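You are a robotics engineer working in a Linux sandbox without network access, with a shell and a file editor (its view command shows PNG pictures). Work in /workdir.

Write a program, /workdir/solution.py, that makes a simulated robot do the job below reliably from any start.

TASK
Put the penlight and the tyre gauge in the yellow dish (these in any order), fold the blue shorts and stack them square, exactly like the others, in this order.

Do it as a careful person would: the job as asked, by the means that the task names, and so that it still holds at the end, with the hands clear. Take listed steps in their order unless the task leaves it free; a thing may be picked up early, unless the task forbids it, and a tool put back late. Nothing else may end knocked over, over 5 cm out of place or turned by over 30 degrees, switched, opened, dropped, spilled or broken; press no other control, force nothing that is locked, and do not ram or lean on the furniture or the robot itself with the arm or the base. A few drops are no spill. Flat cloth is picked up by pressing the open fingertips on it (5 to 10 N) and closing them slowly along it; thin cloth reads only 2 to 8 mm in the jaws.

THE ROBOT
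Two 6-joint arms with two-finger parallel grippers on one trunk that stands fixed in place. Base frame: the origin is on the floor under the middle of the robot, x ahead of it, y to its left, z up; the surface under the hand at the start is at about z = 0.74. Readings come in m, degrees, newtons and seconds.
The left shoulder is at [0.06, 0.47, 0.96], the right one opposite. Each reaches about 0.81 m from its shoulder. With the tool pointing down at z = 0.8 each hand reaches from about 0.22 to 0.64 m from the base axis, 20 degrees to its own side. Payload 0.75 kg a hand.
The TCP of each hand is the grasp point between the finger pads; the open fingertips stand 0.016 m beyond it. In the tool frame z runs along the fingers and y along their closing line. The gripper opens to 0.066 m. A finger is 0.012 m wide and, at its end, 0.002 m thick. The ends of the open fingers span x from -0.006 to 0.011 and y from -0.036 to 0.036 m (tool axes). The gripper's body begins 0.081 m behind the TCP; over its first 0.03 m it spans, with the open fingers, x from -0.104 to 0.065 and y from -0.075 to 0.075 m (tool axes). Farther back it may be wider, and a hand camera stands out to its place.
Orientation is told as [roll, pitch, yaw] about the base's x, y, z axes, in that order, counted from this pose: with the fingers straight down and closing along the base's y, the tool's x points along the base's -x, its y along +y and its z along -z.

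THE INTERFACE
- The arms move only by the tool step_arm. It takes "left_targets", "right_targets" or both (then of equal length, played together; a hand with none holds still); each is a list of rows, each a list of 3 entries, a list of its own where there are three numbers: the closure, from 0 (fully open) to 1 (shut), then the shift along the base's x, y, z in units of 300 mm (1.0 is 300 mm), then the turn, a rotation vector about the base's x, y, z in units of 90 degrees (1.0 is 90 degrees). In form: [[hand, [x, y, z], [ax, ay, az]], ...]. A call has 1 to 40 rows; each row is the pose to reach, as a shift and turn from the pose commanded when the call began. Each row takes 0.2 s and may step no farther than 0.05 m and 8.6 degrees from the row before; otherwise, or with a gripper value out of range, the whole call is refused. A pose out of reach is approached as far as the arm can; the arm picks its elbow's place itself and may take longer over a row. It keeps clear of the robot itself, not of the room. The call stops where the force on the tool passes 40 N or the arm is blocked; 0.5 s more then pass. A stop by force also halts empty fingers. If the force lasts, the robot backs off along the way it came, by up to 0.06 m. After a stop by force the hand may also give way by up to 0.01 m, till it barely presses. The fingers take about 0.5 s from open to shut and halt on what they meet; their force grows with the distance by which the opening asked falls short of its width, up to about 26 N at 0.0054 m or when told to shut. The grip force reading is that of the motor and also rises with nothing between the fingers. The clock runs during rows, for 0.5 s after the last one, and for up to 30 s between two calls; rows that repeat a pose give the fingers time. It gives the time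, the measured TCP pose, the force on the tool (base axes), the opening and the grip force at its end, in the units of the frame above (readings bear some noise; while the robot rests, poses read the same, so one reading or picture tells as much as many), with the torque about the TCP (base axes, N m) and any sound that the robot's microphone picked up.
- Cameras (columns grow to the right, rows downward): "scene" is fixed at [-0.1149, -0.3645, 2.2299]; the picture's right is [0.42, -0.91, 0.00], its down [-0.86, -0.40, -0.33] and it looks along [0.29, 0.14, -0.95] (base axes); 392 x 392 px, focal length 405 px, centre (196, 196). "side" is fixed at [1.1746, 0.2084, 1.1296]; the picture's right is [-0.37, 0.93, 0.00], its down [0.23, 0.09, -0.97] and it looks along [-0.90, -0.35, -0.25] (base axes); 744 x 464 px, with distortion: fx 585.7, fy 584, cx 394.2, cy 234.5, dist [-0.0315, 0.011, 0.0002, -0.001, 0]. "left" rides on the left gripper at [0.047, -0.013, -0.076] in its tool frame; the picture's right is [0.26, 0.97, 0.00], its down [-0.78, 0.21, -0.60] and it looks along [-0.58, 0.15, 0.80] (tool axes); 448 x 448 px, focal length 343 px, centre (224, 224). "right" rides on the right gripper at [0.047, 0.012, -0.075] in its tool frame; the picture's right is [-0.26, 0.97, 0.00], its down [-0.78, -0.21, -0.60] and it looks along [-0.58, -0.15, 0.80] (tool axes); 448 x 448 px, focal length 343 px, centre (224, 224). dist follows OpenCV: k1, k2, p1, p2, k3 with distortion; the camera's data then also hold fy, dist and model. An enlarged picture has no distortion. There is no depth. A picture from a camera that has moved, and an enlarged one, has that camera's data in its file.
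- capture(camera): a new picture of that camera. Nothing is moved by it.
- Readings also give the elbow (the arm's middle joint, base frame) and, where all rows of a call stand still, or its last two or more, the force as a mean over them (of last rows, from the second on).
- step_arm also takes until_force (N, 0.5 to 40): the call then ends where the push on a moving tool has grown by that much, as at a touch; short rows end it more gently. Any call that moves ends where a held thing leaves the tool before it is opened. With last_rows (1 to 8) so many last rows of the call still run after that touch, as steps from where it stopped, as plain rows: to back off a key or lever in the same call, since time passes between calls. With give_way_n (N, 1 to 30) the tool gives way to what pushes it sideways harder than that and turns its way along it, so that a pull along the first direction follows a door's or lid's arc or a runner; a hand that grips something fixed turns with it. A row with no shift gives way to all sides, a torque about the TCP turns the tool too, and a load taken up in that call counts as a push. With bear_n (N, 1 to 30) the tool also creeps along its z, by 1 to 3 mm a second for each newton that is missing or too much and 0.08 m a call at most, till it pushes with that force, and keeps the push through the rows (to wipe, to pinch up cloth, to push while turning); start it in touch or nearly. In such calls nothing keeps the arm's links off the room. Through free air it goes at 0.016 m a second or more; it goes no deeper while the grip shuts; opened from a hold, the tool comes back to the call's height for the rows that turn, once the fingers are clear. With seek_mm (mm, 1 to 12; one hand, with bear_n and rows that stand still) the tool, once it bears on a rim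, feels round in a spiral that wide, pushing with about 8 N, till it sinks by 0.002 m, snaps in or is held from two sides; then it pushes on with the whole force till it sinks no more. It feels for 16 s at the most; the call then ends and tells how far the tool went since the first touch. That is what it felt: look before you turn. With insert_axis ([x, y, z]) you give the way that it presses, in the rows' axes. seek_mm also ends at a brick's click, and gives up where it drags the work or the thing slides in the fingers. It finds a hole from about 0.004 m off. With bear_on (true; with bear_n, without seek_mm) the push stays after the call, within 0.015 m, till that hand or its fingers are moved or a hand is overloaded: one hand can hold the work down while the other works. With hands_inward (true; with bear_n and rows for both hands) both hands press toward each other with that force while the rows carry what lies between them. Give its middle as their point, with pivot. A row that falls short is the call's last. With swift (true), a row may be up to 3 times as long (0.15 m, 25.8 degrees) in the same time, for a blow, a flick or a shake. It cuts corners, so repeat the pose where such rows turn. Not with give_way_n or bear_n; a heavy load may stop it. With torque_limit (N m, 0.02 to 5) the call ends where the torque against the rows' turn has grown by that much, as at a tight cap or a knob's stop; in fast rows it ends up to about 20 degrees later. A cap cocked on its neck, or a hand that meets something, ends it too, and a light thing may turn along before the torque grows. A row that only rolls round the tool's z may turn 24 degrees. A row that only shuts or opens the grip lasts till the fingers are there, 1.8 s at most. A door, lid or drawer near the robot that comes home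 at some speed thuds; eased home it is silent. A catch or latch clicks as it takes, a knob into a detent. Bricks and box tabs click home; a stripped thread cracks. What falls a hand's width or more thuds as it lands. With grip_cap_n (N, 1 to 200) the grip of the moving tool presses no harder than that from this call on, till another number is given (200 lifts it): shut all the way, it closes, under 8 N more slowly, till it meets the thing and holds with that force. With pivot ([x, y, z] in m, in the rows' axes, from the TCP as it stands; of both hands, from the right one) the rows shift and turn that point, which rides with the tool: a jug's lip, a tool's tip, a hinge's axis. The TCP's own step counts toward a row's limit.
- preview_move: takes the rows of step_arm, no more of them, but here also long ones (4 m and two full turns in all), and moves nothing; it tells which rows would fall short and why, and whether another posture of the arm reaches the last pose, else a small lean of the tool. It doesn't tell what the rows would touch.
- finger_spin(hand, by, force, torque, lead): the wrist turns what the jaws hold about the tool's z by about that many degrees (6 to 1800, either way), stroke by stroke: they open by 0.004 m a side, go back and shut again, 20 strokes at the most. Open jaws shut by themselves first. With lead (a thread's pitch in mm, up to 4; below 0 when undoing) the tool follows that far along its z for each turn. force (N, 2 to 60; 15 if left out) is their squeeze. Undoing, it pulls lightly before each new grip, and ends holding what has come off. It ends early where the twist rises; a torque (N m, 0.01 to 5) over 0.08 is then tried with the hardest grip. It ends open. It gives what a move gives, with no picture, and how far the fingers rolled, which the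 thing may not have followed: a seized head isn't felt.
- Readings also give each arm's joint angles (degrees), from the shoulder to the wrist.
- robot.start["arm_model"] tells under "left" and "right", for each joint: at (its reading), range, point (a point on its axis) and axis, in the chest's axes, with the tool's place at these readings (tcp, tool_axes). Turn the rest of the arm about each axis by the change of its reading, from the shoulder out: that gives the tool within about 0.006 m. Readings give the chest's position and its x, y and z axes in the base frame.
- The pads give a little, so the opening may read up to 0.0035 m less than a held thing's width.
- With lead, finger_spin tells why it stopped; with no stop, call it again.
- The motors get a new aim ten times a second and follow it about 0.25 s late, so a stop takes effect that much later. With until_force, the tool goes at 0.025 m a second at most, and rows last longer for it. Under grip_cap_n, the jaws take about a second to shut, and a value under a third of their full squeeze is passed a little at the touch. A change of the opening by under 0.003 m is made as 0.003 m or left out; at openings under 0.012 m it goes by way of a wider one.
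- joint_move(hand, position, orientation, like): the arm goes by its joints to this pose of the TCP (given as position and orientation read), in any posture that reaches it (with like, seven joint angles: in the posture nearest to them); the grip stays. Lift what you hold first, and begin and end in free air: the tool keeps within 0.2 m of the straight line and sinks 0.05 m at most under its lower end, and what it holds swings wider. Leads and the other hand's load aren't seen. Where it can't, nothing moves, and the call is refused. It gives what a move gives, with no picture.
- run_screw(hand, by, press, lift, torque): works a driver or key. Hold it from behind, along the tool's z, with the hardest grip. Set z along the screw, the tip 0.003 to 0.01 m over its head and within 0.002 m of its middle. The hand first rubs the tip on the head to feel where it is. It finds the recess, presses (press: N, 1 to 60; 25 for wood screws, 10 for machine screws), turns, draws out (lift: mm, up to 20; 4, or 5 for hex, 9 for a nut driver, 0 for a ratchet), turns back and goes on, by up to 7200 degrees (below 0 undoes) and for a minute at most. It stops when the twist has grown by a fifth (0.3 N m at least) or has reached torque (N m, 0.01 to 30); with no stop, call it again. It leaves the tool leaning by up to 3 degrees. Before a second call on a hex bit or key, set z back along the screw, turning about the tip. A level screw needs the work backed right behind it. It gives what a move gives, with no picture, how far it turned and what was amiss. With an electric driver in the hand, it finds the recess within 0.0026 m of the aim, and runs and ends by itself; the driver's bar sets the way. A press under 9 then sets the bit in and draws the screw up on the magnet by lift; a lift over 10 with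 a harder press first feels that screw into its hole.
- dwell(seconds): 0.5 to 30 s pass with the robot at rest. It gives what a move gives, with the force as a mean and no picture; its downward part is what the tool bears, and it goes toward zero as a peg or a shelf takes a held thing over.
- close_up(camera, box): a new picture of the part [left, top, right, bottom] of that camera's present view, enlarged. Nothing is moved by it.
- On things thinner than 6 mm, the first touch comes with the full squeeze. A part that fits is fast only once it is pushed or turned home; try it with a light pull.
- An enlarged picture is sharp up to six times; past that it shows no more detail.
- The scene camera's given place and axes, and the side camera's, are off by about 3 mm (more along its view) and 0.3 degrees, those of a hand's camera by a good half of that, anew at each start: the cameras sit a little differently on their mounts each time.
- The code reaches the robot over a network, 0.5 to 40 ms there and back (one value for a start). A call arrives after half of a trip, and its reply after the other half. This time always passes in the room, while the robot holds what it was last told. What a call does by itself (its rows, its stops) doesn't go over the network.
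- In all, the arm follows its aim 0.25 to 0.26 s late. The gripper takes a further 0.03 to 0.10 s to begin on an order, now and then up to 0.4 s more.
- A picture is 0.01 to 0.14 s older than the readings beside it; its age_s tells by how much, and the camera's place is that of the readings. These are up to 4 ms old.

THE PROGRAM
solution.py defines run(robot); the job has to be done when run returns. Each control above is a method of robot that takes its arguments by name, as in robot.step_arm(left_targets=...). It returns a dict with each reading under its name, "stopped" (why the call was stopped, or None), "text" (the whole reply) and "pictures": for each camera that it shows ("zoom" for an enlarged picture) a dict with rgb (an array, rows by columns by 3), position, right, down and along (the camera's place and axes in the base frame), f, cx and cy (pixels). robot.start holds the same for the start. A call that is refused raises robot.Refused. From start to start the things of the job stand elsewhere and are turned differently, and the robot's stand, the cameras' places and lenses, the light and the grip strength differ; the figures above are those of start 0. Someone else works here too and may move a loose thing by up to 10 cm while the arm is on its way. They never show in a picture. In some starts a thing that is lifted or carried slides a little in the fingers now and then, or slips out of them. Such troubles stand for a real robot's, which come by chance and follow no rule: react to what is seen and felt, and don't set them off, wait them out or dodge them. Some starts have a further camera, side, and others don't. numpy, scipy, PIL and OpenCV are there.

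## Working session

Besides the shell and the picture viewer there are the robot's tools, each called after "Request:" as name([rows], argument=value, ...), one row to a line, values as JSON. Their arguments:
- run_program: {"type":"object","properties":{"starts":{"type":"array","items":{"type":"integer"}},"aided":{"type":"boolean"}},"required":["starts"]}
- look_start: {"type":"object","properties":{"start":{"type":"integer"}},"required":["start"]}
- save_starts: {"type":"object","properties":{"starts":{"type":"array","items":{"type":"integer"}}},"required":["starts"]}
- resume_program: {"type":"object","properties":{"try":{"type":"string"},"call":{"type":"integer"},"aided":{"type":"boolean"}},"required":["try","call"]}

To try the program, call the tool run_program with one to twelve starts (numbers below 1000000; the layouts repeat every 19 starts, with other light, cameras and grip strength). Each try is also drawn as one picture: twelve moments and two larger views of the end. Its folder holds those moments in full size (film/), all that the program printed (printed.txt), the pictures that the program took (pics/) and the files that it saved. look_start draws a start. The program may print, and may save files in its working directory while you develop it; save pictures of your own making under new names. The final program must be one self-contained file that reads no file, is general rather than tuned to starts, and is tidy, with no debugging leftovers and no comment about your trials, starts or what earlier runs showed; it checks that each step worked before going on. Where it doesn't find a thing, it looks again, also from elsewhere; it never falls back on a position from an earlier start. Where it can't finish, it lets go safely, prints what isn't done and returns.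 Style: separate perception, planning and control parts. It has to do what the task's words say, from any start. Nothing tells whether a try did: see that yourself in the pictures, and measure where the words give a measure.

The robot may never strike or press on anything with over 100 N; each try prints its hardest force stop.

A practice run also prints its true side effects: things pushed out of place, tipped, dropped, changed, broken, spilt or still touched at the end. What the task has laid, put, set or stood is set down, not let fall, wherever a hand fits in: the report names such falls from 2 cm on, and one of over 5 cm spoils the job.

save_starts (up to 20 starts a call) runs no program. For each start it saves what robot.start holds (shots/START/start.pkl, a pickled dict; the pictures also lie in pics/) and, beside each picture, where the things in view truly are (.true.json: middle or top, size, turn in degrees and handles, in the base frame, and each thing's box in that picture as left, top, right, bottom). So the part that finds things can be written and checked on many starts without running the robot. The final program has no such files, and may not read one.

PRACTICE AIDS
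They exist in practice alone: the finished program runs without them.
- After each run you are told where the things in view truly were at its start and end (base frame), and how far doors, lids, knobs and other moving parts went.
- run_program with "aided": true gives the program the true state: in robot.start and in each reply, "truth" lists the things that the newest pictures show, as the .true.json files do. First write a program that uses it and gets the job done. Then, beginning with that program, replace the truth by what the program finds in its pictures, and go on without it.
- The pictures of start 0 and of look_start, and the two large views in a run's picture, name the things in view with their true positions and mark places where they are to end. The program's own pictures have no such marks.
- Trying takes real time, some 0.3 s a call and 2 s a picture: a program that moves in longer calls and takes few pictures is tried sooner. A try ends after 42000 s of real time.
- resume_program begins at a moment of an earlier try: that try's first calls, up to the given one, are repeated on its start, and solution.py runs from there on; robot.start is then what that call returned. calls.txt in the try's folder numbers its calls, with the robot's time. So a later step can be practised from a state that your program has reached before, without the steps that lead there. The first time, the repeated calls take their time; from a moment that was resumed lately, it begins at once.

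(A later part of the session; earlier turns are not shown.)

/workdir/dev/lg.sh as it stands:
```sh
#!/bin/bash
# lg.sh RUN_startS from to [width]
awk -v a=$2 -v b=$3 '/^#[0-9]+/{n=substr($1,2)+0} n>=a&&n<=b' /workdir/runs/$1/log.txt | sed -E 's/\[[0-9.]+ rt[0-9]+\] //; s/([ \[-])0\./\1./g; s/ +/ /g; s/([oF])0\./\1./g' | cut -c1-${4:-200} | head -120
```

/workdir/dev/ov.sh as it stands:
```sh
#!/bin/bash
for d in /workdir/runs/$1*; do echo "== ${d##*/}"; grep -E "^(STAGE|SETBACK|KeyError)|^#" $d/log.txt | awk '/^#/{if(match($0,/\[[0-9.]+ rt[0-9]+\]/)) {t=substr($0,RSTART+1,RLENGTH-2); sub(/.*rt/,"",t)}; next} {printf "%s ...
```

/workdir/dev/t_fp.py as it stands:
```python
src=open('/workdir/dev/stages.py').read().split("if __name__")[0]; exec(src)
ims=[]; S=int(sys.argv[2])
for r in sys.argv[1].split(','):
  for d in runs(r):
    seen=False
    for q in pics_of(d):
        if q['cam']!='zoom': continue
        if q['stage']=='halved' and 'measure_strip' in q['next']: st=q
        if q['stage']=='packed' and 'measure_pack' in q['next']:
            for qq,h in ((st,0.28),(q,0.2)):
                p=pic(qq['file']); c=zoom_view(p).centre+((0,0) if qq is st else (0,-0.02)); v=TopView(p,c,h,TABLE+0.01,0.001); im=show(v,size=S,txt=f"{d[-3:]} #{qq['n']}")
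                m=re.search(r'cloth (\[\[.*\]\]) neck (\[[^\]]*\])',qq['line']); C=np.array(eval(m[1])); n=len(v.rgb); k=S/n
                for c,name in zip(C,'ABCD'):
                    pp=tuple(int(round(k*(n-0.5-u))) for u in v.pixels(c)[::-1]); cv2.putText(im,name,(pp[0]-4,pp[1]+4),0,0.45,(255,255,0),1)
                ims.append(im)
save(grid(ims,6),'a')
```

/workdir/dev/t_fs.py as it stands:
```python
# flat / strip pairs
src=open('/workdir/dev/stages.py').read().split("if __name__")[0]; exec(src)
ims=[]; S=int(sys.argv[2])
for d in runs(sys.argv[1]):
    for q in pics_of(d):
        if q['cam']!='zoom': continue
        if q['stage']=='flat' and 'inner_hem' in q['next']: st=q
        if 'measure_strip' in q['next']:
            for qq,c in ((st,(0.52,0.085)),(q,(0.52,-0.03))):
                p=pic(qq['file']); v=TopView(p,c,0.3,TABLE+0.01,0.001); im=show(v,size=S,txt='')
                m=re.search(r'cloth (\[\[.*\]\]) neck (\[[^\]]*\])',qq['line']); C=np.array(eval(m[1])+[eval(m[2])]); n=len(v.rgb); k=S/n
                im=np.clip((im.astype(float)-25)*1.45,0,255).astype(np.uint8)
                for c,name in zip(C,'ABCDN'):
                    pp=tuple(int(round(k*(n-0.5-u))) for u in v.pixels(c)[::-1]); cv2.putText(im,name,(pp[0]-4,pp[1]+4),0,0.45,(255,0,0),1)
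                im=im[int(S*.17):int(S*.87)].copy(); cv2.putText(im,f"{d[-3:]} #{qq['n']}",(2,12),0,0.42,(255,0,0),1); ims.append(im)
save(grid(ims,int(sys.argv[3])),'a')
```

```bash
cd /workdir; cp -r src dev/src_040; dev/ov.sh 040 | cut -c1-900; python3 dev/t_fs.py 040 300 6
```

```text
== 040_start234
room(96) corner(180) !!shorts_are_not_to_be(180) corner(180) !!shorts_are_not_to_be(180) corner(180) !!shorts_are_not_to_be(180) corner(180) !!shorts_are_not_to_be(180) corner(180) !!shorts_are_not_to_be(180) corner(180) !!shorts_are_not_to_be(180) corner(180) !!shorts_are_not_to_be(180) corner(180) !!shorts_are_not_to_be(180) corner(180) !!shorts_are_not_to_be(180) corner(180) !!shorts_are_not_to_be(180) corner(180) !!shorts_are_not_to_be(180) corner(180) !!shorts_are_not_to_be(180) corner(180) !!shorts_are_not_to_be(180) corner(180) !!shorts_are_not_to_be(180) corner(180) !!shorts_are_not_to_be(180) corner(180) !!shorts_are_not_to_be(180) corner(180) !!shorts_are_not_to_be(180) corner(180) !!shorts_are_not_to_be(180) corner(180) !!shorts_are_not_to_be(180) corner(180) !!shorts_are_not_to_be(180) down(180) !!shorts_are_not_to_be(180) push(180) pushed(180) !!shorts_are_not_to_be(180) end
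== 040_start248
room(90) corner(136) tail(202) trail(331) trail(511) drawin(624) ends(742) endedTrue(890) hung(890) lay(890) flat(974) line(1329) halved(1473) !!shorts_are_not_halved_neatly(1476) corner(1476) retake(1476) retaken(1525) tail(1525) trail(1664) trail(1834) drawin(1930) ends(2011) endedTrue(2164) hung(2164) lay(2164) flat(2239) line(2561) halved(2708) packed(3068) fetched(3471) stacked(3906) square(3918) push(3918) pushed(4203) end(4214) 
== 040_start252
room(84) corner(144) tail(206) trail(422) trail(607) drawin(704) ends(784) endedTrue(930) hung(930) lay(930) flat(1005) line(1281) halved(1434) packed(1796) fetched(2164) stacked(2531) back(2544) stacked(3033) back(3041) stacked(3463) !!shorts_do_not_lie_square(3469) off(3469) corner(3800) tail(3800) trail(4074) tail(4194) trail(4390) drawin(4452) ends(4537) endedTrue(4694) hung(4694) lay(4694) flat(4793) line(5022) halved(5137) 'devcap'(5201) 
== 040_start255
room(94) corner(142) tail(193) trail(366) trail(636) drawin(738) ends(838) endedTrue(991) hung(991) lay(991) flat(1155) line(1522) halved(1655) packed(2049) !!shorts_are_not_folded_neatly(2111) corner(2111) retake(2111) retaken(2279) tail(2279) trail(2558) drawin(2653) ends(2749) endedFalse(2749) retake(2749) retaken(2781) tail(2781) trail(2942) trail(3113) drawin(3179) ends(3255) endedTrue(3407) hung(3407) lay(3407) flat(3487) line(3859) halved(4012) packed(4551) fetched(5147) 'devcap'(5211) 
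== 040_start260
room(83) corner(142) tail(204) trail(330) trail(512) drawin(598) ends(688) endedTrue(834) hung(834) lay(834) flat(921) line(1396) halved(1543) !!shorts_are_not_halved_neatly(1545) corner(1545) retake(1545) retaken(1584) tail(1584) trail(1752) trail(1925) drawin(2004) ends(2095) endedTrue(2223) hung(2223) lay(2223) flat(2290) line(2599) halved(2731) packed(3263) !!shorts_are_not_folded_neatly(3331) corner(3331) retake(3331) retaken(3408) tail(3408) trail(3560) drawin(3651) ends(3736) endedTrue(3895) hung(3895) lay(3895) flat(3982) line(4397) halved(4527) packed(4945) !!shorts_are_not_folded_neatly(5019) corner(5019) retake(5019) 'devcap'(5207) 
== 040_start270
room(97) corner(150) tail(210) trail(378) trail(571) drawin(670) ends(767) endedTrue(916) hung(916) lay(916) flat(988) line(1249) halved(1419) packed(1823) !!shorts_are_not_folded_neatly(1903) corner(1903) retake(1903) retaken(1982) tail(1982) trail(2257) trail(2448) drawin(2537) ends(2623) endedTrue(2754) hung(2754) lay(2754) flat(2825) line(3285) halved(3435) packed(3865) fetched(4390) stacked(4807) back(4813) stacked(5149) back(5160) 'devcap'(5200) 
== 040_start274
room(92) corner(132) tail(261) trail(432) trail(633) drawin(780) ends(861) endedTrue(1005) hung(1005) lay(1005) flat(1079) line(1327) halved(1456) !!shorts_are_not_halved_neatly(1459) corner(1459) retake(1459) retaken(1780) tail(1780) trail(2054) trail(2263) drawin(2389) ends(2495) endedTrue(2625) hung(2625) lay(2625) flat(2708) line(3285) halved(3432) !!shorts_are_not_halved_neatly(3435) corner(3435) retake(3435) retaken(3618) tail(3618) trail(3839) trail(4048) drawin(4161) ends(4245) endedFalse(4245) retake(4245) retaken(4316) tail(4316) down(4347) trail(4351) tail(4351) down(4578) trail(4583) tail(4583) trail(5016) tail(5120) 'devcap'(5206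) 
== 040_start279
room(83) corner(132) tail(194) trail(361) drawin(436) ends(536) endedFalse(536) retake(536) retaken(580) tail(580) trail(753) trail(957) drawin(1047) ends(1136) endedTrue(1300) hung(1300) lay(1300) flat(1395) line(2050) halved(2184) !!shorts_are_not_halved_neatly(2186) corner(2186) retake(2186) retaken(2227) tail(2227) trail(2439) trail(2613) drawin(2688) ends(2771) endedTrue(2908) hung(2908) lay(2908) flat(2989) line(3323) halved(3470) packed(3916) fetched(4544) stacked(5010) back(5016) 'devcap'(5212) 
== 040_start280
room(88) corner(200) tail(308) trail(476) trail(643) drawin(727) ends(819) endedTrue(968) hung(968) lay(968) flat(1043) line(1391) halved(1541) packed(1923) fetched(2328) stacked(2714) square(2717) push(2717) pushed(2830) end(2844) 
== 040_start287
room(123) corner(198) tail(255) trail(431) trail(646) drawin(741) ends(821) endedTrue(954) hung(954) lay(954) flat(1036) line(1498) halved(1654) packed(2068) !!shorts_are_not_folded_neatly(2139) corner(2139) retake(2139) retaken(2208) tail(2208) trail(2440) tail(2627) trail(2754) tail(2916) trail(3214) tail(3403) trail(3511) trail(3672) tail(3882) trail(4161) trail(4403) drawin(4514) ends(4642) endedTrue(4774) hung(4774) lay(4774) flat(4852) line(5158) 'devcap'(5202) 
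== 040_start293
room(127) corner(175) tail(235) trail(405) trail(612) drawin(728) ends(825) endedTrue(996) hung(996) lay(996) flat(1074) line(1423) halved(1581) packed(2010) !!shorts_are_not_folded_neatly(2097) corner(2097) retake(2097) retaken(2168) tail(2168) trail(2347) trail(2532) drawin(2620) ends(2693) endedTrue(2834) hung(2834) lay(2834) flat(2921) line(3222) halved(3377) packed(3741) !!shorts_are_not_folded_neatly(3808) corner(3808) retake(3808) retaken(3883) tail(3883) trail(4071) trail(4263) drawin(4365) ends(4456) endedTrue(4614) hung(4614) lay(4614) flat(4709) line(5061) halved(5194) 'devcap'(5200) 
== 040_start298
room(84) corner(141) tail(199) trail(327) trail(507) drawin(588) ends(675) endedTrue(832) hung(832) lay(832) flat(923) line(1208) halved(1376) packed(1760) fetched(2275) stacked(2710) back(2719) stacked(3167) square(3172) push(3172) pushed(3388) end(3399) 
```

```bash
cd /workdir; grep -n "STAGE\|SETBACK" runs/040_start234/log.txt | head -12; dev/lg.sh 040_start234 50 115 200
```

```text
153:STAGE room
177:STAGE corner
180:SETBACK the shorts are not to be seen
181:STAGE corner
184:SETBACK the shorts are not to be seen
185:STAGE corner
188:SETBACK the shorts are not to be seen
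189:STAGE corner
192:SETBACK the shorts are not to be seen
193:STAGE corner
196:SETBACK the shorts are not to be seen
197:STAGE corner
#50 lower<pick_up | r [ .316 -.025 .759] e[-1 -1 12] F[ 0 2 12] o.0517 g0 y90 t2
#51 lower<pick_up | r [ .316 -.025 .759] e[-2 -1 9] F[0 3 8] o.052 g0 y90 t2
#52 shut<pick_up | r [ .318 -.027 .759] e[ 1 -2 9] F[4 4 8] o.023 g26 y90 t1
#53 pick_up<put_in_dish | r [ .31 -.036 .785] e[ -7 -11 -15] F[ 0 0 -3] o.023 g25 y90 t4
#54 capture right
#55 carry_to_dish<lay_in | r [ .251 -.377 .811] e[-4 3 11] F[ 2 3 -2] o.023 g25 y80 t17
#56 capture right
 = likeness .896
#57 carry_to_dish<lay_in | r [ .251 -.378 .811] e[-5 3 11] F[ 2 3 -3] o.023 g25 y80 t17
#58 carry_to_dish<lay_in | r [ .254 -.511 .814] e[-2 0 13] F[2 0 0] o.023 g25 y80 t16
#59 capture right
 = refind_dish F([ .266 -.518] -93.0)
#60 lower<lay_in | r [ .252 -.511 .803] e[ 0 0 17] F[0 0 2] o.023 g25 y80 t15
#61 lower<lay_in | r [ .251 -.51 .798] e[ 0 0 15] F[0 0 2] o.023 g26 y80 t15
#62 lower<lay_in | r [ .251 -.511 .769] e[ 1 0 15] F[1 1 2] o.023 g26 y80 t15
#63 lower<lay_in | r [ .251 -.512 .765] e[ 2 -1 15] F[1 0 9] o.023 g25 y80 t16
#64 lower<lay_in | r [ .25 -.511 .765] e[ 1 0 12] F[ 3 -1 4] o.023 g25 y80 t15
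#65 let_go<lay_in | r [ .25 -.511 .765] e[ 1 0 12] F[ 1 0 -1] o.031 g0 y80 t15
#66 withdraw<let_go | r [ .246 -.494 .846] e[-7 -2 6] F[ 2 -2 -2] o.031 g0 y80 t16
#67 park<look_from_above | r [ .11 -.728 1.01 ] e[ 0 2 10] F[-1 3 -2] o.031 g0 y-44 t1
#68 close_up scene
 = find_thing penlight Box(F([ .254 -.5 ] 79.7) .075x0.027)
#69 close_up scene
 = find_thing dish Box(F([ .272 -.515] -90.0) .150x0.102)
#70 close_up scene
 = find_thing tyre gauge Box(F([.258 .136] -71.6) .068x0.029)
#71 close_up scene
 = find_thing tyre gauge Box(F([.258 .136] -71.6) .068x0.029)
#72 close_up scene
 = find_thing dish Box(F([ .272 -.515] -90.0) .150x0.102)
#73 close_up scene
 = find_thing penlight Box(F([ .254 -.5 ] 79.7) .075x0.027)
#74 hover<pick_up | l [.25 .162 .82 ] e[0 3 4] F[ 1 -1 3] o.051 g0 y-72 t1
#75 capture left
 = find_thing tyre gauge Box(F([.257 .144] -68.2) .067x0.027)
#76 lower<pick_up | l [.256 .149 .788] e[-2 7 0] F[-1 3 1] o.051 g0 y-72 t0
#77 lower<pick_up | l [.258 .141 .79 ] e[-1 5 0] F[-2 3 1] o.051 g0 y-72 t0
#78 lower<pick_up | l [.259 .141 .766] e[1 1 5] F[ 0 -1 2] o.051 g0 y-72 t1
#79 lower<pick_up | l [.258 .144 .76 ] e[1 1 5] F[0 0 2] o.051 g0 y-72 t1
#80 lower<pick_up | l [.257 .144 .757] e[1 1 7] F[ 0 0 10] o.051 g0 y-72 t1
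#81 lower<pick_up | l [.257 .144 .757] e[1 1 4] F[1 0 6] o.051 g0 y-72 t1
#82 shut<pick_up | l [.256 .145 .757] e[0 1 3] F[0 0 2] o.0253 g25 y-72 t1
#83 pick_up<put_in_dish | l [.251 .151 .794] e[ -6 7 -10] F[ 0 0 -3] o.0253 g25 y-72 t2
#84 set_down<put_in_dish | l [ .319 -.017 .799] e[-1 3 -2] F[-3 6 0] o.0253 g25 y-90 t1
#85 lower<set_down | l [ .32 -.019 .794] e[-1 4 -2] F[-3 6 0] o.0253 g25 y-90 t1
#86 lower<set_down | l [ .32 -.02 .766] e[-1 4 0] F[-2 2 0] o.0253 g25 y-90 t1
#87 lower<set_down | l [ .321 -.021 .76 ] e[0 3 1] F[0 0 0] o.0253 g25 y-90 t1
#88 let_go<set_down | l [ .321 -.022 .76 ] e[0 2 0] F[ 0 -1 0] o.0503 g0 y-90 t1
#89 withdraw<let_go | l [ .317 -.016 .824] e[ -4 8 -26] F[ 0 0 -2] o.0503 g0 y-90 t2
#90 park<look_from_above | l [.114 .732 1.003] e[4 2 3] F[1 3 0] o.0503 g0 y45 t1
#91 close_up scene
 = find_thing tyre gauge Box(F([ .32 -.031] -90.0) .068x0.028)
#92 close_up scene
 = find_thing dish Box(F([ .272 -.515] -90.0) .150x0.102)
#93 close_up scene
 = find_thing penlight Box(F([ .254 -.5 ] 79.7) .075x0.027)
#94 hover<pick_up | r [ .316 -.056 .828] e[-3 0 12] F[0 0 2] o.0515 g0 y90 t2
#95 capture right
 = find_thing tyre gauge Box(F([ .314 -.034] -90.0) .069x0.027)
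#96 lower<pick_up | r [ .314 -.041 .788] e[-3 -7 9] F[-2 -3 1] o.0515 g0 y90 t2
#97 lower<pick_up | r [ .315 -.031 .79 ] e[-2 -4 8] F[-3 -4 1] o.0515 g0 y90 t2
#98 lower<pick_up | r [ .314 -.032 .788] e[-2 -2 6] F[1 2 0] o.0515 g0 y90 t2
#99 lower<pick_up | r [ .314 -.033 .768] e[-3 -1 12] F[0 0 1] o.0515 g0 y90 t2
#100 lower<pick_up | r [ .314 -.033 .761] e[-3 -1 12] F[0 0 1] o.0515 g0 y90 t2
#101 lower<pick_up | r [ .315 -.034 .759] e[-2 0 15] F[-2 -2 10] o.0512 g0 y90 t2
#102 lower<pick_up | r [ .315 -.034 .759] e[-2 0 12] F[-2 -2 10] o.0512 g0 y90 t2
#103 lower<pick_up | r [ .315 -.034 .759] e[-2 0 9] F[-1 1 7] o.0515 g0 y90 t2
#104 shut<pick_up | r [ .315 -.034 .759] e[-2 -1 9] F[1 2 5] o.025 g26 y90 t2
#105 pick_up<put_in_dish | r [ .31 -.042 .786] e[ -6 -9 -14] F[ 1 1 -3] o.025 g26 y90 t3
#106 capture right
#107 carry_to_dish<lay_in | r [ .283 -.386 .811] e[-5 -1 10] F[ 3 1 -2] o.025 g26 y90 t3
#108 capture right
 = likeness .973
#109 carry_to_dish<lay_in | r [ .283 -.386 .811] e[-5 -1 10] F[ 2 2 -2] o.025 g26 y90 t3
#110 carry_to_dish<lay_in | r [ .285 -.512 .814] e[-3 3 13] F[-1 1 1] o.025 g26 y90 t2
#111 capture right
 = refind_dish F([ .267 -.488] -90.0)
#112 lower<lay_in | r [ .288 -.518 .802] e[ 0 0 15] F[-1 -1 2] o.025 g25 y90 t2
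#113 lower<lay_in | r [ .284 -.516 .799] e[ 0 -1 14] F[ 0 -1 1] o.025 g26 y90 t2
#114 lower<lay_in | r [ .285 -.516 .771] e[ 1 -1 15] F[0 0 0] o.025 g25 y90 t1
#115 lower<lay_in | r [ .284 -.514 .765] e[ 0 -1 15] F[0 0 2] o.025 g26 y90 t1
```

View /workdir/view/a.png

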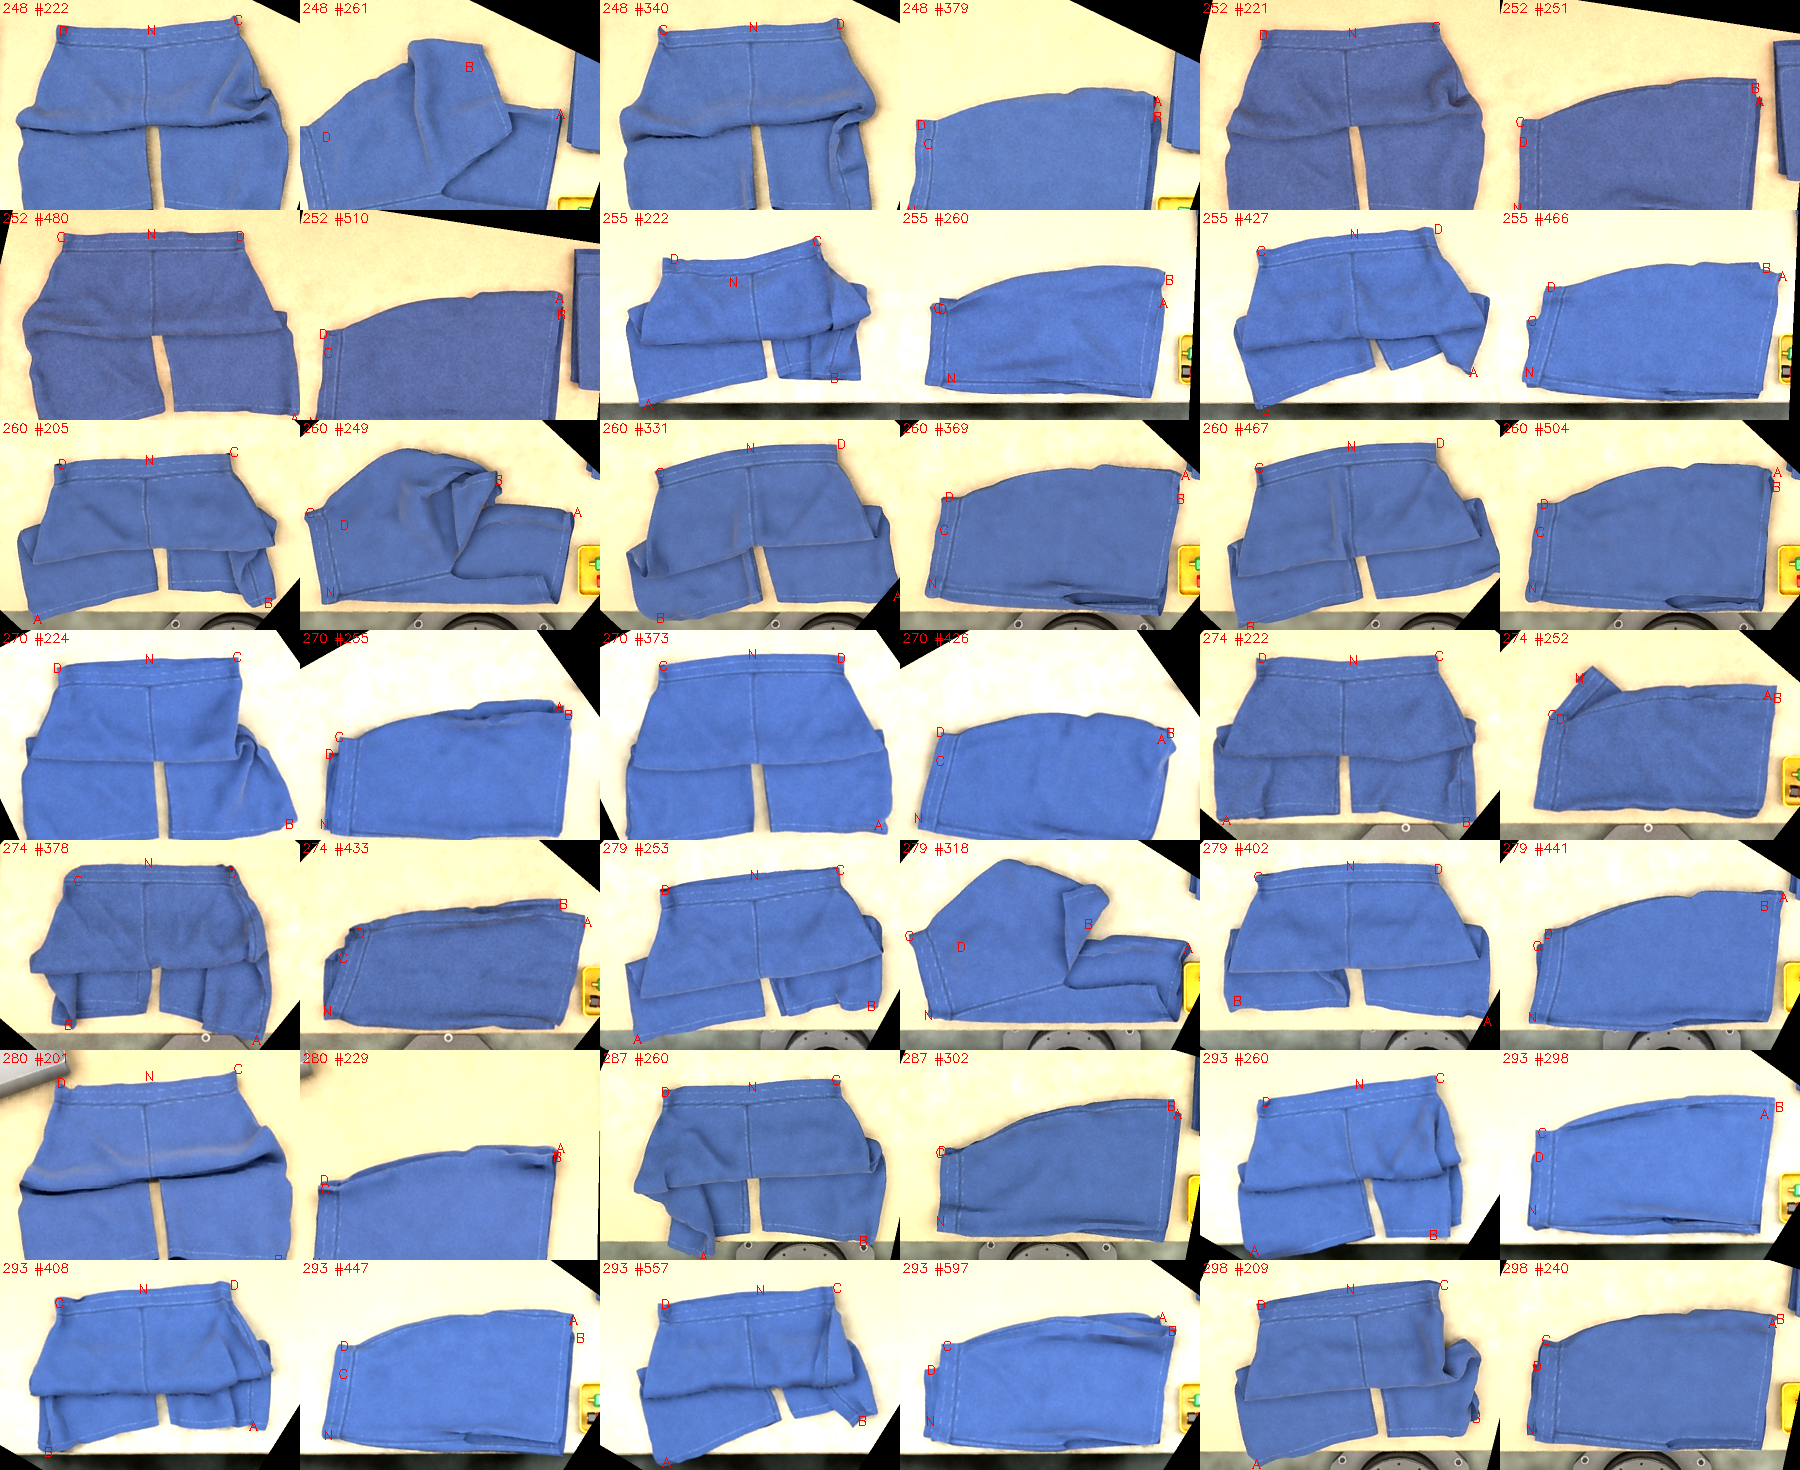

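```bash
cd /workdir; sed -n 150,186p runs/040_start234/log.txt | cut -c1-220; ls runs/040_start234/pics | sed -n 1,400p | grep png | tr '\n' ' ' | cut -c1-1500
```

```text
   = find_thing dish Box(F([ 0.272 -0.515] -90.0) 0.150x0.102)
#121 close_up scene
   = find_thing penlight Box(F([ 0.251 -0.5  ] 80.5) 0.075x0.027)
STAGE room
#122 close_up scene
   = find_tray Box(F([0.483 0.272] 1.1) 0.297x0.230)
#123 close_up scene
   = find_tray Box(F([0.483 0.272] 1.1) 0.297x0.230)
#124 [132.9 rt101] hover<slide_tray | l [0.333 0.201 0.847] e[-2  2  4] F[-1  1  0] o0.0365 g0 y-89 t1
#125 [133.6 rt102] lower<slide_tray | l [0.338 0.196 0.821] e[ 0 -1  7] F[0 0 2] o0.0365 g0 y-89 t1
#126 [134.4 rt102] lower<slide_tray | l [0.335 0.199 0.816] e[-1 -1  6] F[ 1 -2  2] o0.0365 g0 y-89 t1
#127 [135.5 rt106] lower<slide_tray | l [0.336 0.2   0.79 ] e[0 0 8] F[1 0 1] o0.0365 g0 y-89 t1
#128 [136.2 rt111] lower<slide_tray | l [0.336 0.201 0.782] e[0 1 6] F[1 0 3] o0.0365 g0 y-89 t1
#129 [137.8 rt125] shut<slide_tray | l [0.335 0.201 0.78 ] e[-1  2  4] F[-1  1  8] o0.003 g28 y-88 t1
#130 [140.9 rt153] slide<slide_tray | l [0.6   0.334 0.779] e[-5 -5  0] F[-7  1  2] o0.0027 g27 y-89 t2
#131 [141.8 rt161] let_go<slide_tray | l [0.602 0.337 0.778] e[-4 -2 -1] F[-6  2  1] o0.0278 g0 y-89 t2
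#132 [142.8 rt170] withdraw<let_go | l [0.601 0.338 0.843] e[ -4  -1 -27] F[ 0  0 -2] o0.0278 g0 y-89 t3
#133 [147.5 rt180] park<look_at_tray | l [0.112 0.73  1.002] e[2 0 2] F[1 2 0] o0.0278 g0 y45 t1
#134 close_up scene cloth [[0.719, 0.346, 0.745], [0.852, 0.35, 0.745], [0.854, 0.454, 0.75], [0.707, 0.486, 0.746]] neck [0.809, 0.408, 0.745] open 0.18 top 0.857
   = find_tray Box(F([0.755 0.407] -1.7) 0.297x0.230)
#135 close_up scene
   = find_thing dish Box(F([ 0.272 -0.515] -90.0) 0.150x0.102)
#136 close_up scene
   = pile F([ 0.435 -0.36 ] 2.1)
   = stacking_place F([ 0.26  -0.025] 12.0)
#137 close_up scene
   = find_thing dish Box(F([ 0.272 -0.515] -90.0) 0.150x0.102)
STAGE corner
#138 capture scene
#139 capture scene
SETBACK the shorts are not to be seen
STAGE corner
#140 capture scene
#141 capture scene
SETBACK the shorts are not to be seen
STAGE corner
#142 capture scene
000_left.png 000_right.png 000_scene.png 000_side.png 003_scene.png 004_scene.png 005_scene.png 006_zoom.png 007_scene.png 008_zoom.png 009_zoom.png 010_zoom.png 011_zoom.png 024_zoom.png 025_zoom.png 026_zoom.png 029_left.png 046_zoom.png 047_zoom.png 048_zoom.png 051_right.png 063_right.png 066_right.png 069_right.png 080_zoom.png 081_zoom.png 082_zoom.png 083_zoom.png 084_zoom.png 085_zoom.png 087_left.png 107_zoom.png 108_zoom.png 109_zoom.png 112_right.png 124_right.png 127_right.png 130_right.png 139_zoom.png 140_zoom.png 141_zoom.png 142_zoom.png 143_zoom.png 156_zoom.png 157_zoom.png 158_zoom.png 159_zoom.png 160_scene.png 161_scene.png 162_scene.png 163_scene.png 164_scene.png 165_scene.png 166_scene.png 167_scene.png 168_scene.png 169_scene.png 170_scene.png 171_scene.png 172_scene.png 173_scene.png 174_scene.png 175_scene.png 176_scene.png 177_scene.png 178_scene.png 179_scene.png 180_scene.png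 181_scene.png 182_scene.png 183_scene.png 184_scene.png 185_scene.png 186_scene.png 187_scene.png 188_scene.png 189_scene.png 190_scene.png 191_scene.png 192_scene.png 193_scene.png 194_scene.png 195_scene.png 196_scene.png 197_scene.png 198_scene.png 199_scene.png 200_zoom.png 201_zoom.png 202_scene.png 203_scene.png 204_zoom.png 205_zoom.png 206_zoom.png 207_zoom.png 208_zoom.png 209_zoom.png 
```

```bash
cd /workdir; python3 -c "
import cv2,numpy as np
d='runs/040_start234/pics/'
ims=[cv2.resize(cv2.imread(d+n),(600,600)) for n in ('004_scene.png','156_zoom.png','160_scene.png')]
cv2.imwrite('view/b.png',np.hstack(ims))"; cat dev/stages.py | head -80
```

```text
# stages.py RUN size stage... : top views of the scene zooms that belong to given stages, one row per start
exec(open('/workdir/dev/lib.py').read())
def pics_of(d):
    "(call number, camera, file) for each picture that the program took"
    L=open(d+'/log.txt').read().split('\n'); fs=[f for f in sorted(glob.glob(d+'/pics/*.png'),key=lambda f:int(os.path.basename(f).split('_')[0])) if not os.path.basename(f).startswith('000')]
    out=[]; stage='start'; last=''
    for i,l in enumerate(L):
        if l.startswith('STAGE'): stage=l.split()[1]
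        m=re.match(r'#(\d+) (capture|close_up) (\w+)',l)
        if m: out.append(dict(n=int(m[1]),cam='zoom' if m[2]=='close_up' else m[3],stage=stage,file=fs[len(out)],after=last,next=L[i+1],line=l))
        m=re.match(r'#\d+ \[[^\]]*\] (\S+)',l)
        if m: last=m[1]
    return out
def runs(r): return [d for x in r.split(',') for d in sorted(glob.glob(f'/workdir/runs/{x}' if 'start' in x else f'/workdir/runs/{x}*'))]
def zoom_view(p,half=None,z=TABLE+0.005,cell=0.002):
    c=p['position']+(lambda d:d*(z-p['position'][2])/d[2])(p['along']+(p['rgb'].shape[1]/2-p['cx'])/p['f']*p['right']+(p['rgb'].shape[0]/2-p['cy'])/p['f']*p['down'])
    return TopView(p,c[:2],half or 0.33,z,cell)
if __name__=='__main__':
    S=int(sys.argv[2]); ncol=int(sys.argv[3]); ims=[]
    for d in runs(sys.argv[1]):
        P=pics_of(d); row=[]
        for spec in sys.argv[4:]:
            st,cam,k=spec.split(':'); sel=[q for q in P if q['stage']==st and q['cam']==cam]
            try: q=sel[int(k)]
            except IndexError: row.append(np.zeros((S,S,3),np.uint8)); continue
            p=pic(q['file']); t=f"{d.split('start')[1]} {st} #{q['n']}"
            if cam=='zoom': row.append(show(zoom_view(p),txt=t,size=S))
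            else:
                i=cv2.resize(p['rgb'],(S,S),interpolation=cv2.INTER_AREA); i=np.clip(i*(245/max(np.percentile(i,98),120)),0,255).astype(np.uint8); cv2.putText(i,t,(2,12),0,0.42,(255,0,0),1); row.append(i)
        if any(r.any() for r in row): ims+=row
    save(grid(ims,ncol),'a')
```

View /workdir/view/b.png

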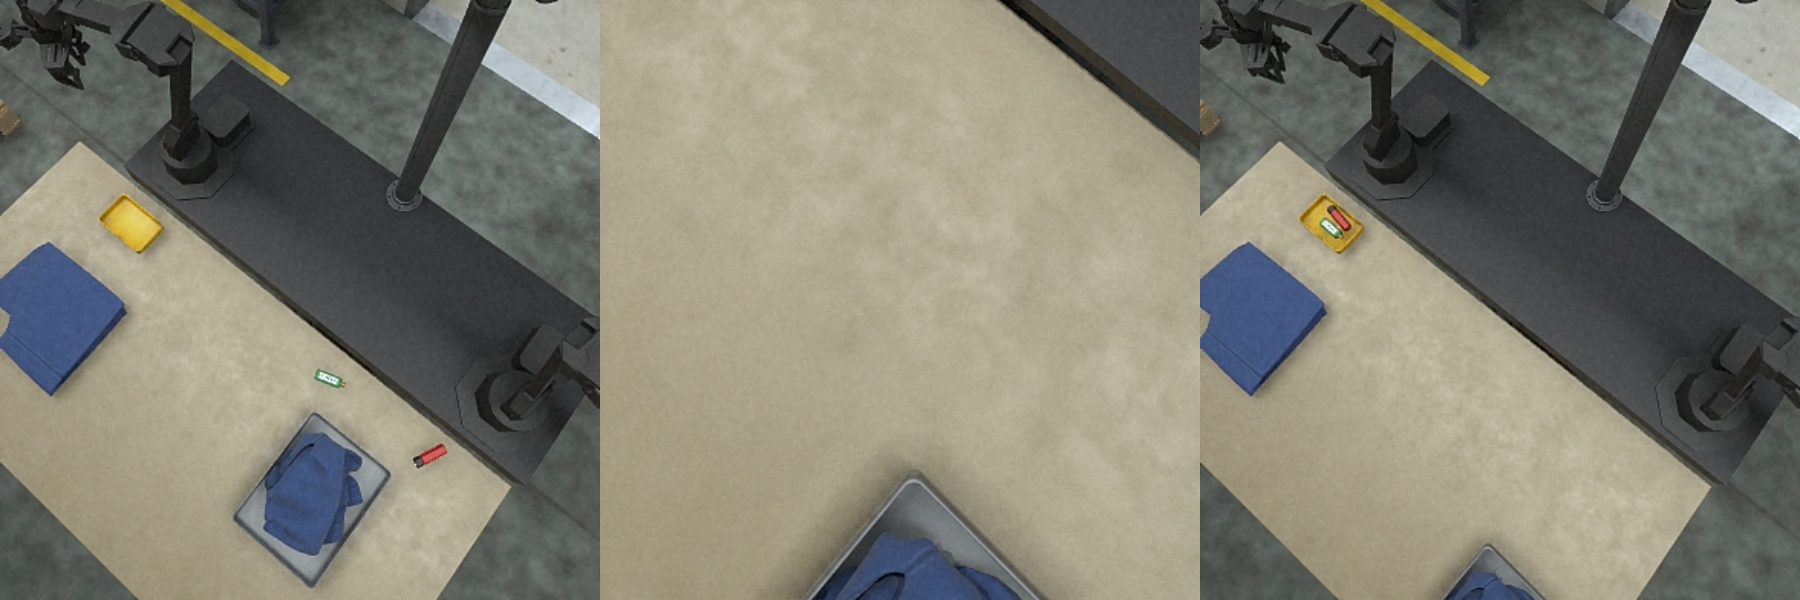

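```bash
cd /workdir; python3 dev/t_pf.py 040 330 5; cp view/a.png view/b.png; python3 dev/t_fp.py 040 300; grep -H "measure_strip\|cross_fold (\|measure_pack\|measure_overhang\|= correction" runs/040*/log.txt | sed 's/runs.040_start//; s/.log.txt: *=//' | cut -c1-150
```

```text
248 measure_strip (F([0.285 0.269] -90.1), 0.020)
248 measure_strip (F([0.286 0.251] -98.4), 0.008)
248 cross_fold (0.262, 0.000)
248 measure_pack (Box(F([0.372 0.215] 11.0) 0.273x0.319), 0.008)
248 measure_overhang [[-0.001, 0.011], [0.004, 0.007]]
248 correction None
252 measure_strip (F([0.283 0.234] -92.6), 0.004)
252 cross_fold (0.260, 0.038)
252 measure_pack (Box(F([0.376 0.191] 11.0) 0.286x0.304), 0.007)
252 measure_overhang [[0.027, 0.018], [0.008, 0.004]]
252 correction [0.009, 0.011]
252 measure_overhang [[-0.0, -0.007], [-0.001, 0.015]]
252 correction [0.002, -0.009]
252 measure_overhang [[-0.0, 0.019], [-0.001, 0.003]]
252 correction [-0.002, 0.009]
252 measure_strip (F([0.283 0.232] -94.4), 0.006)
252 cross_fold (0.261, 0.009)
255 measure_strip (F([0.363 0.214] -93.0), 0.007)
255 cross_fold (0.256, 0.100)
255 measure_pack (Box(F([0.471 0.251] 6.0) 0.251x0.302), 0.006)
255 measure_strip (F([0.362 0.221] -95.7), 0.006)
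255 cross_fold (0.260, 0.038)
255 measure_pack (Box(F([0.478 0.242] 5.0) 0.259x0.307), 0.009)
260 measure_strip (F([0.35 0.24] -89.3), 0.020)
260 measure_strip (F([0.359 0.213] -94.6), 0.007)
260 cross_fold (0.260, 0.038)
260 measure_pack (Box(F([0.458 0.228] 3.0) 0.233x0.343), 0.012)
260 measure_strip (F([0.356 0.215] -94.1), 0.006)
260 cross_fold (0.260, 0.026)
260 measure_pack (Box(F([0.471 0.226] 8.5) 0.257x0.349), 0.010)
270 measure_strip (F([0.307 0.22 ] -91.4), 0.004)
270 cross_fold (0.257, 0.085)
270 measure_pack (Box(F([0.423 0.23 ] 0.0) 0.235x0.320), 0.007)
270 measure_strip (F([0.317 0.232] -99.0), 0.005)
270 cross_fold (0.257, 0.081)
270 measure_pack (Box(F([0.42  0.209] 5.0) 0.258x0.305), 0.005)
270 measure_overhang [[0.021, 0.014], [-0.004, 0.009]]
270 correction [0.012, 0.006]
270 measure_overhang [[0.022, 0.017], [-0.003, 0.009]]
270 correction [0.012, 0.007]
274 measure_strip (F([0.357 0.189] -89.8), 0.009)
274 measure_strip (F([0.35  0.226] -92.3), 0.010)
279 measure_strip (F([0.363 0.236] -92.7), 0.023)
279 measure_strip (F([0.347 0.203] -92.9), 0.006)
279 cross_fold (0.258, 0.062)
279 measure_pack (Box(F([0.486 0.239] 5.5) 0.261x0.333), 0.006)
279 measure_overhang [[0.001, 0.031], [0.004, 0.002]]
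279 correction [-0.006, 0.017]
280 measure_strip (F([0.272 0.247] -95.4), 0.004)
280 cross_fold (0.259, 0.044)
280 measure_pack (Box(F([0.37  0.183] 5.5) 0.275x0.302), 0.004)
280 measure_overhang [[-0.002, -0.008], [0.006, 0.002]]
280 correction None
287 measure_strip (F([0.347 0.189] -89.6), 0.005)
287 cross_fold (0.256, 0.100)
287 measure_pack (Box(F([0.482 0.212] 12.0) 0.278x0.284), 0.007)
293 measure_strip (F([0.366 0.215] -94.6), 0.004)
293 cross_fold (0.259, 0.044)
293 measure_pack (Box(F([0.464 0.256] 4.5) 0.269x0.285), 0.007)
293 measure_strip (F([0.359 0.222] -95.9), 0.005)
293 cross_fold (0.261, 0.021)
293 measure_pack (Box(F([0.464 0.24 ] 2.5) 0.248x0.304), 0.006)
293 measure_strip (F([0.356 0.228] -95.3), 0.006)
293 cross_fold (0.258, 0.065)
298 measure_strip (F([0.351 0.213] -93.1), 0.004)
298 cross_fold (0.258, 0.074)
298 measure_pack (Box(F([0.473 0.233] 8.0) 0.258x0.308), 0.005)
298 measure_overhang [[0.001, 0.026], [0.002, 0.002]]
298 correction [-0.004, 0.014]
298 measure_overhang [[0.002, 0.007], [0.002, 0.005]]
298 correction None
```

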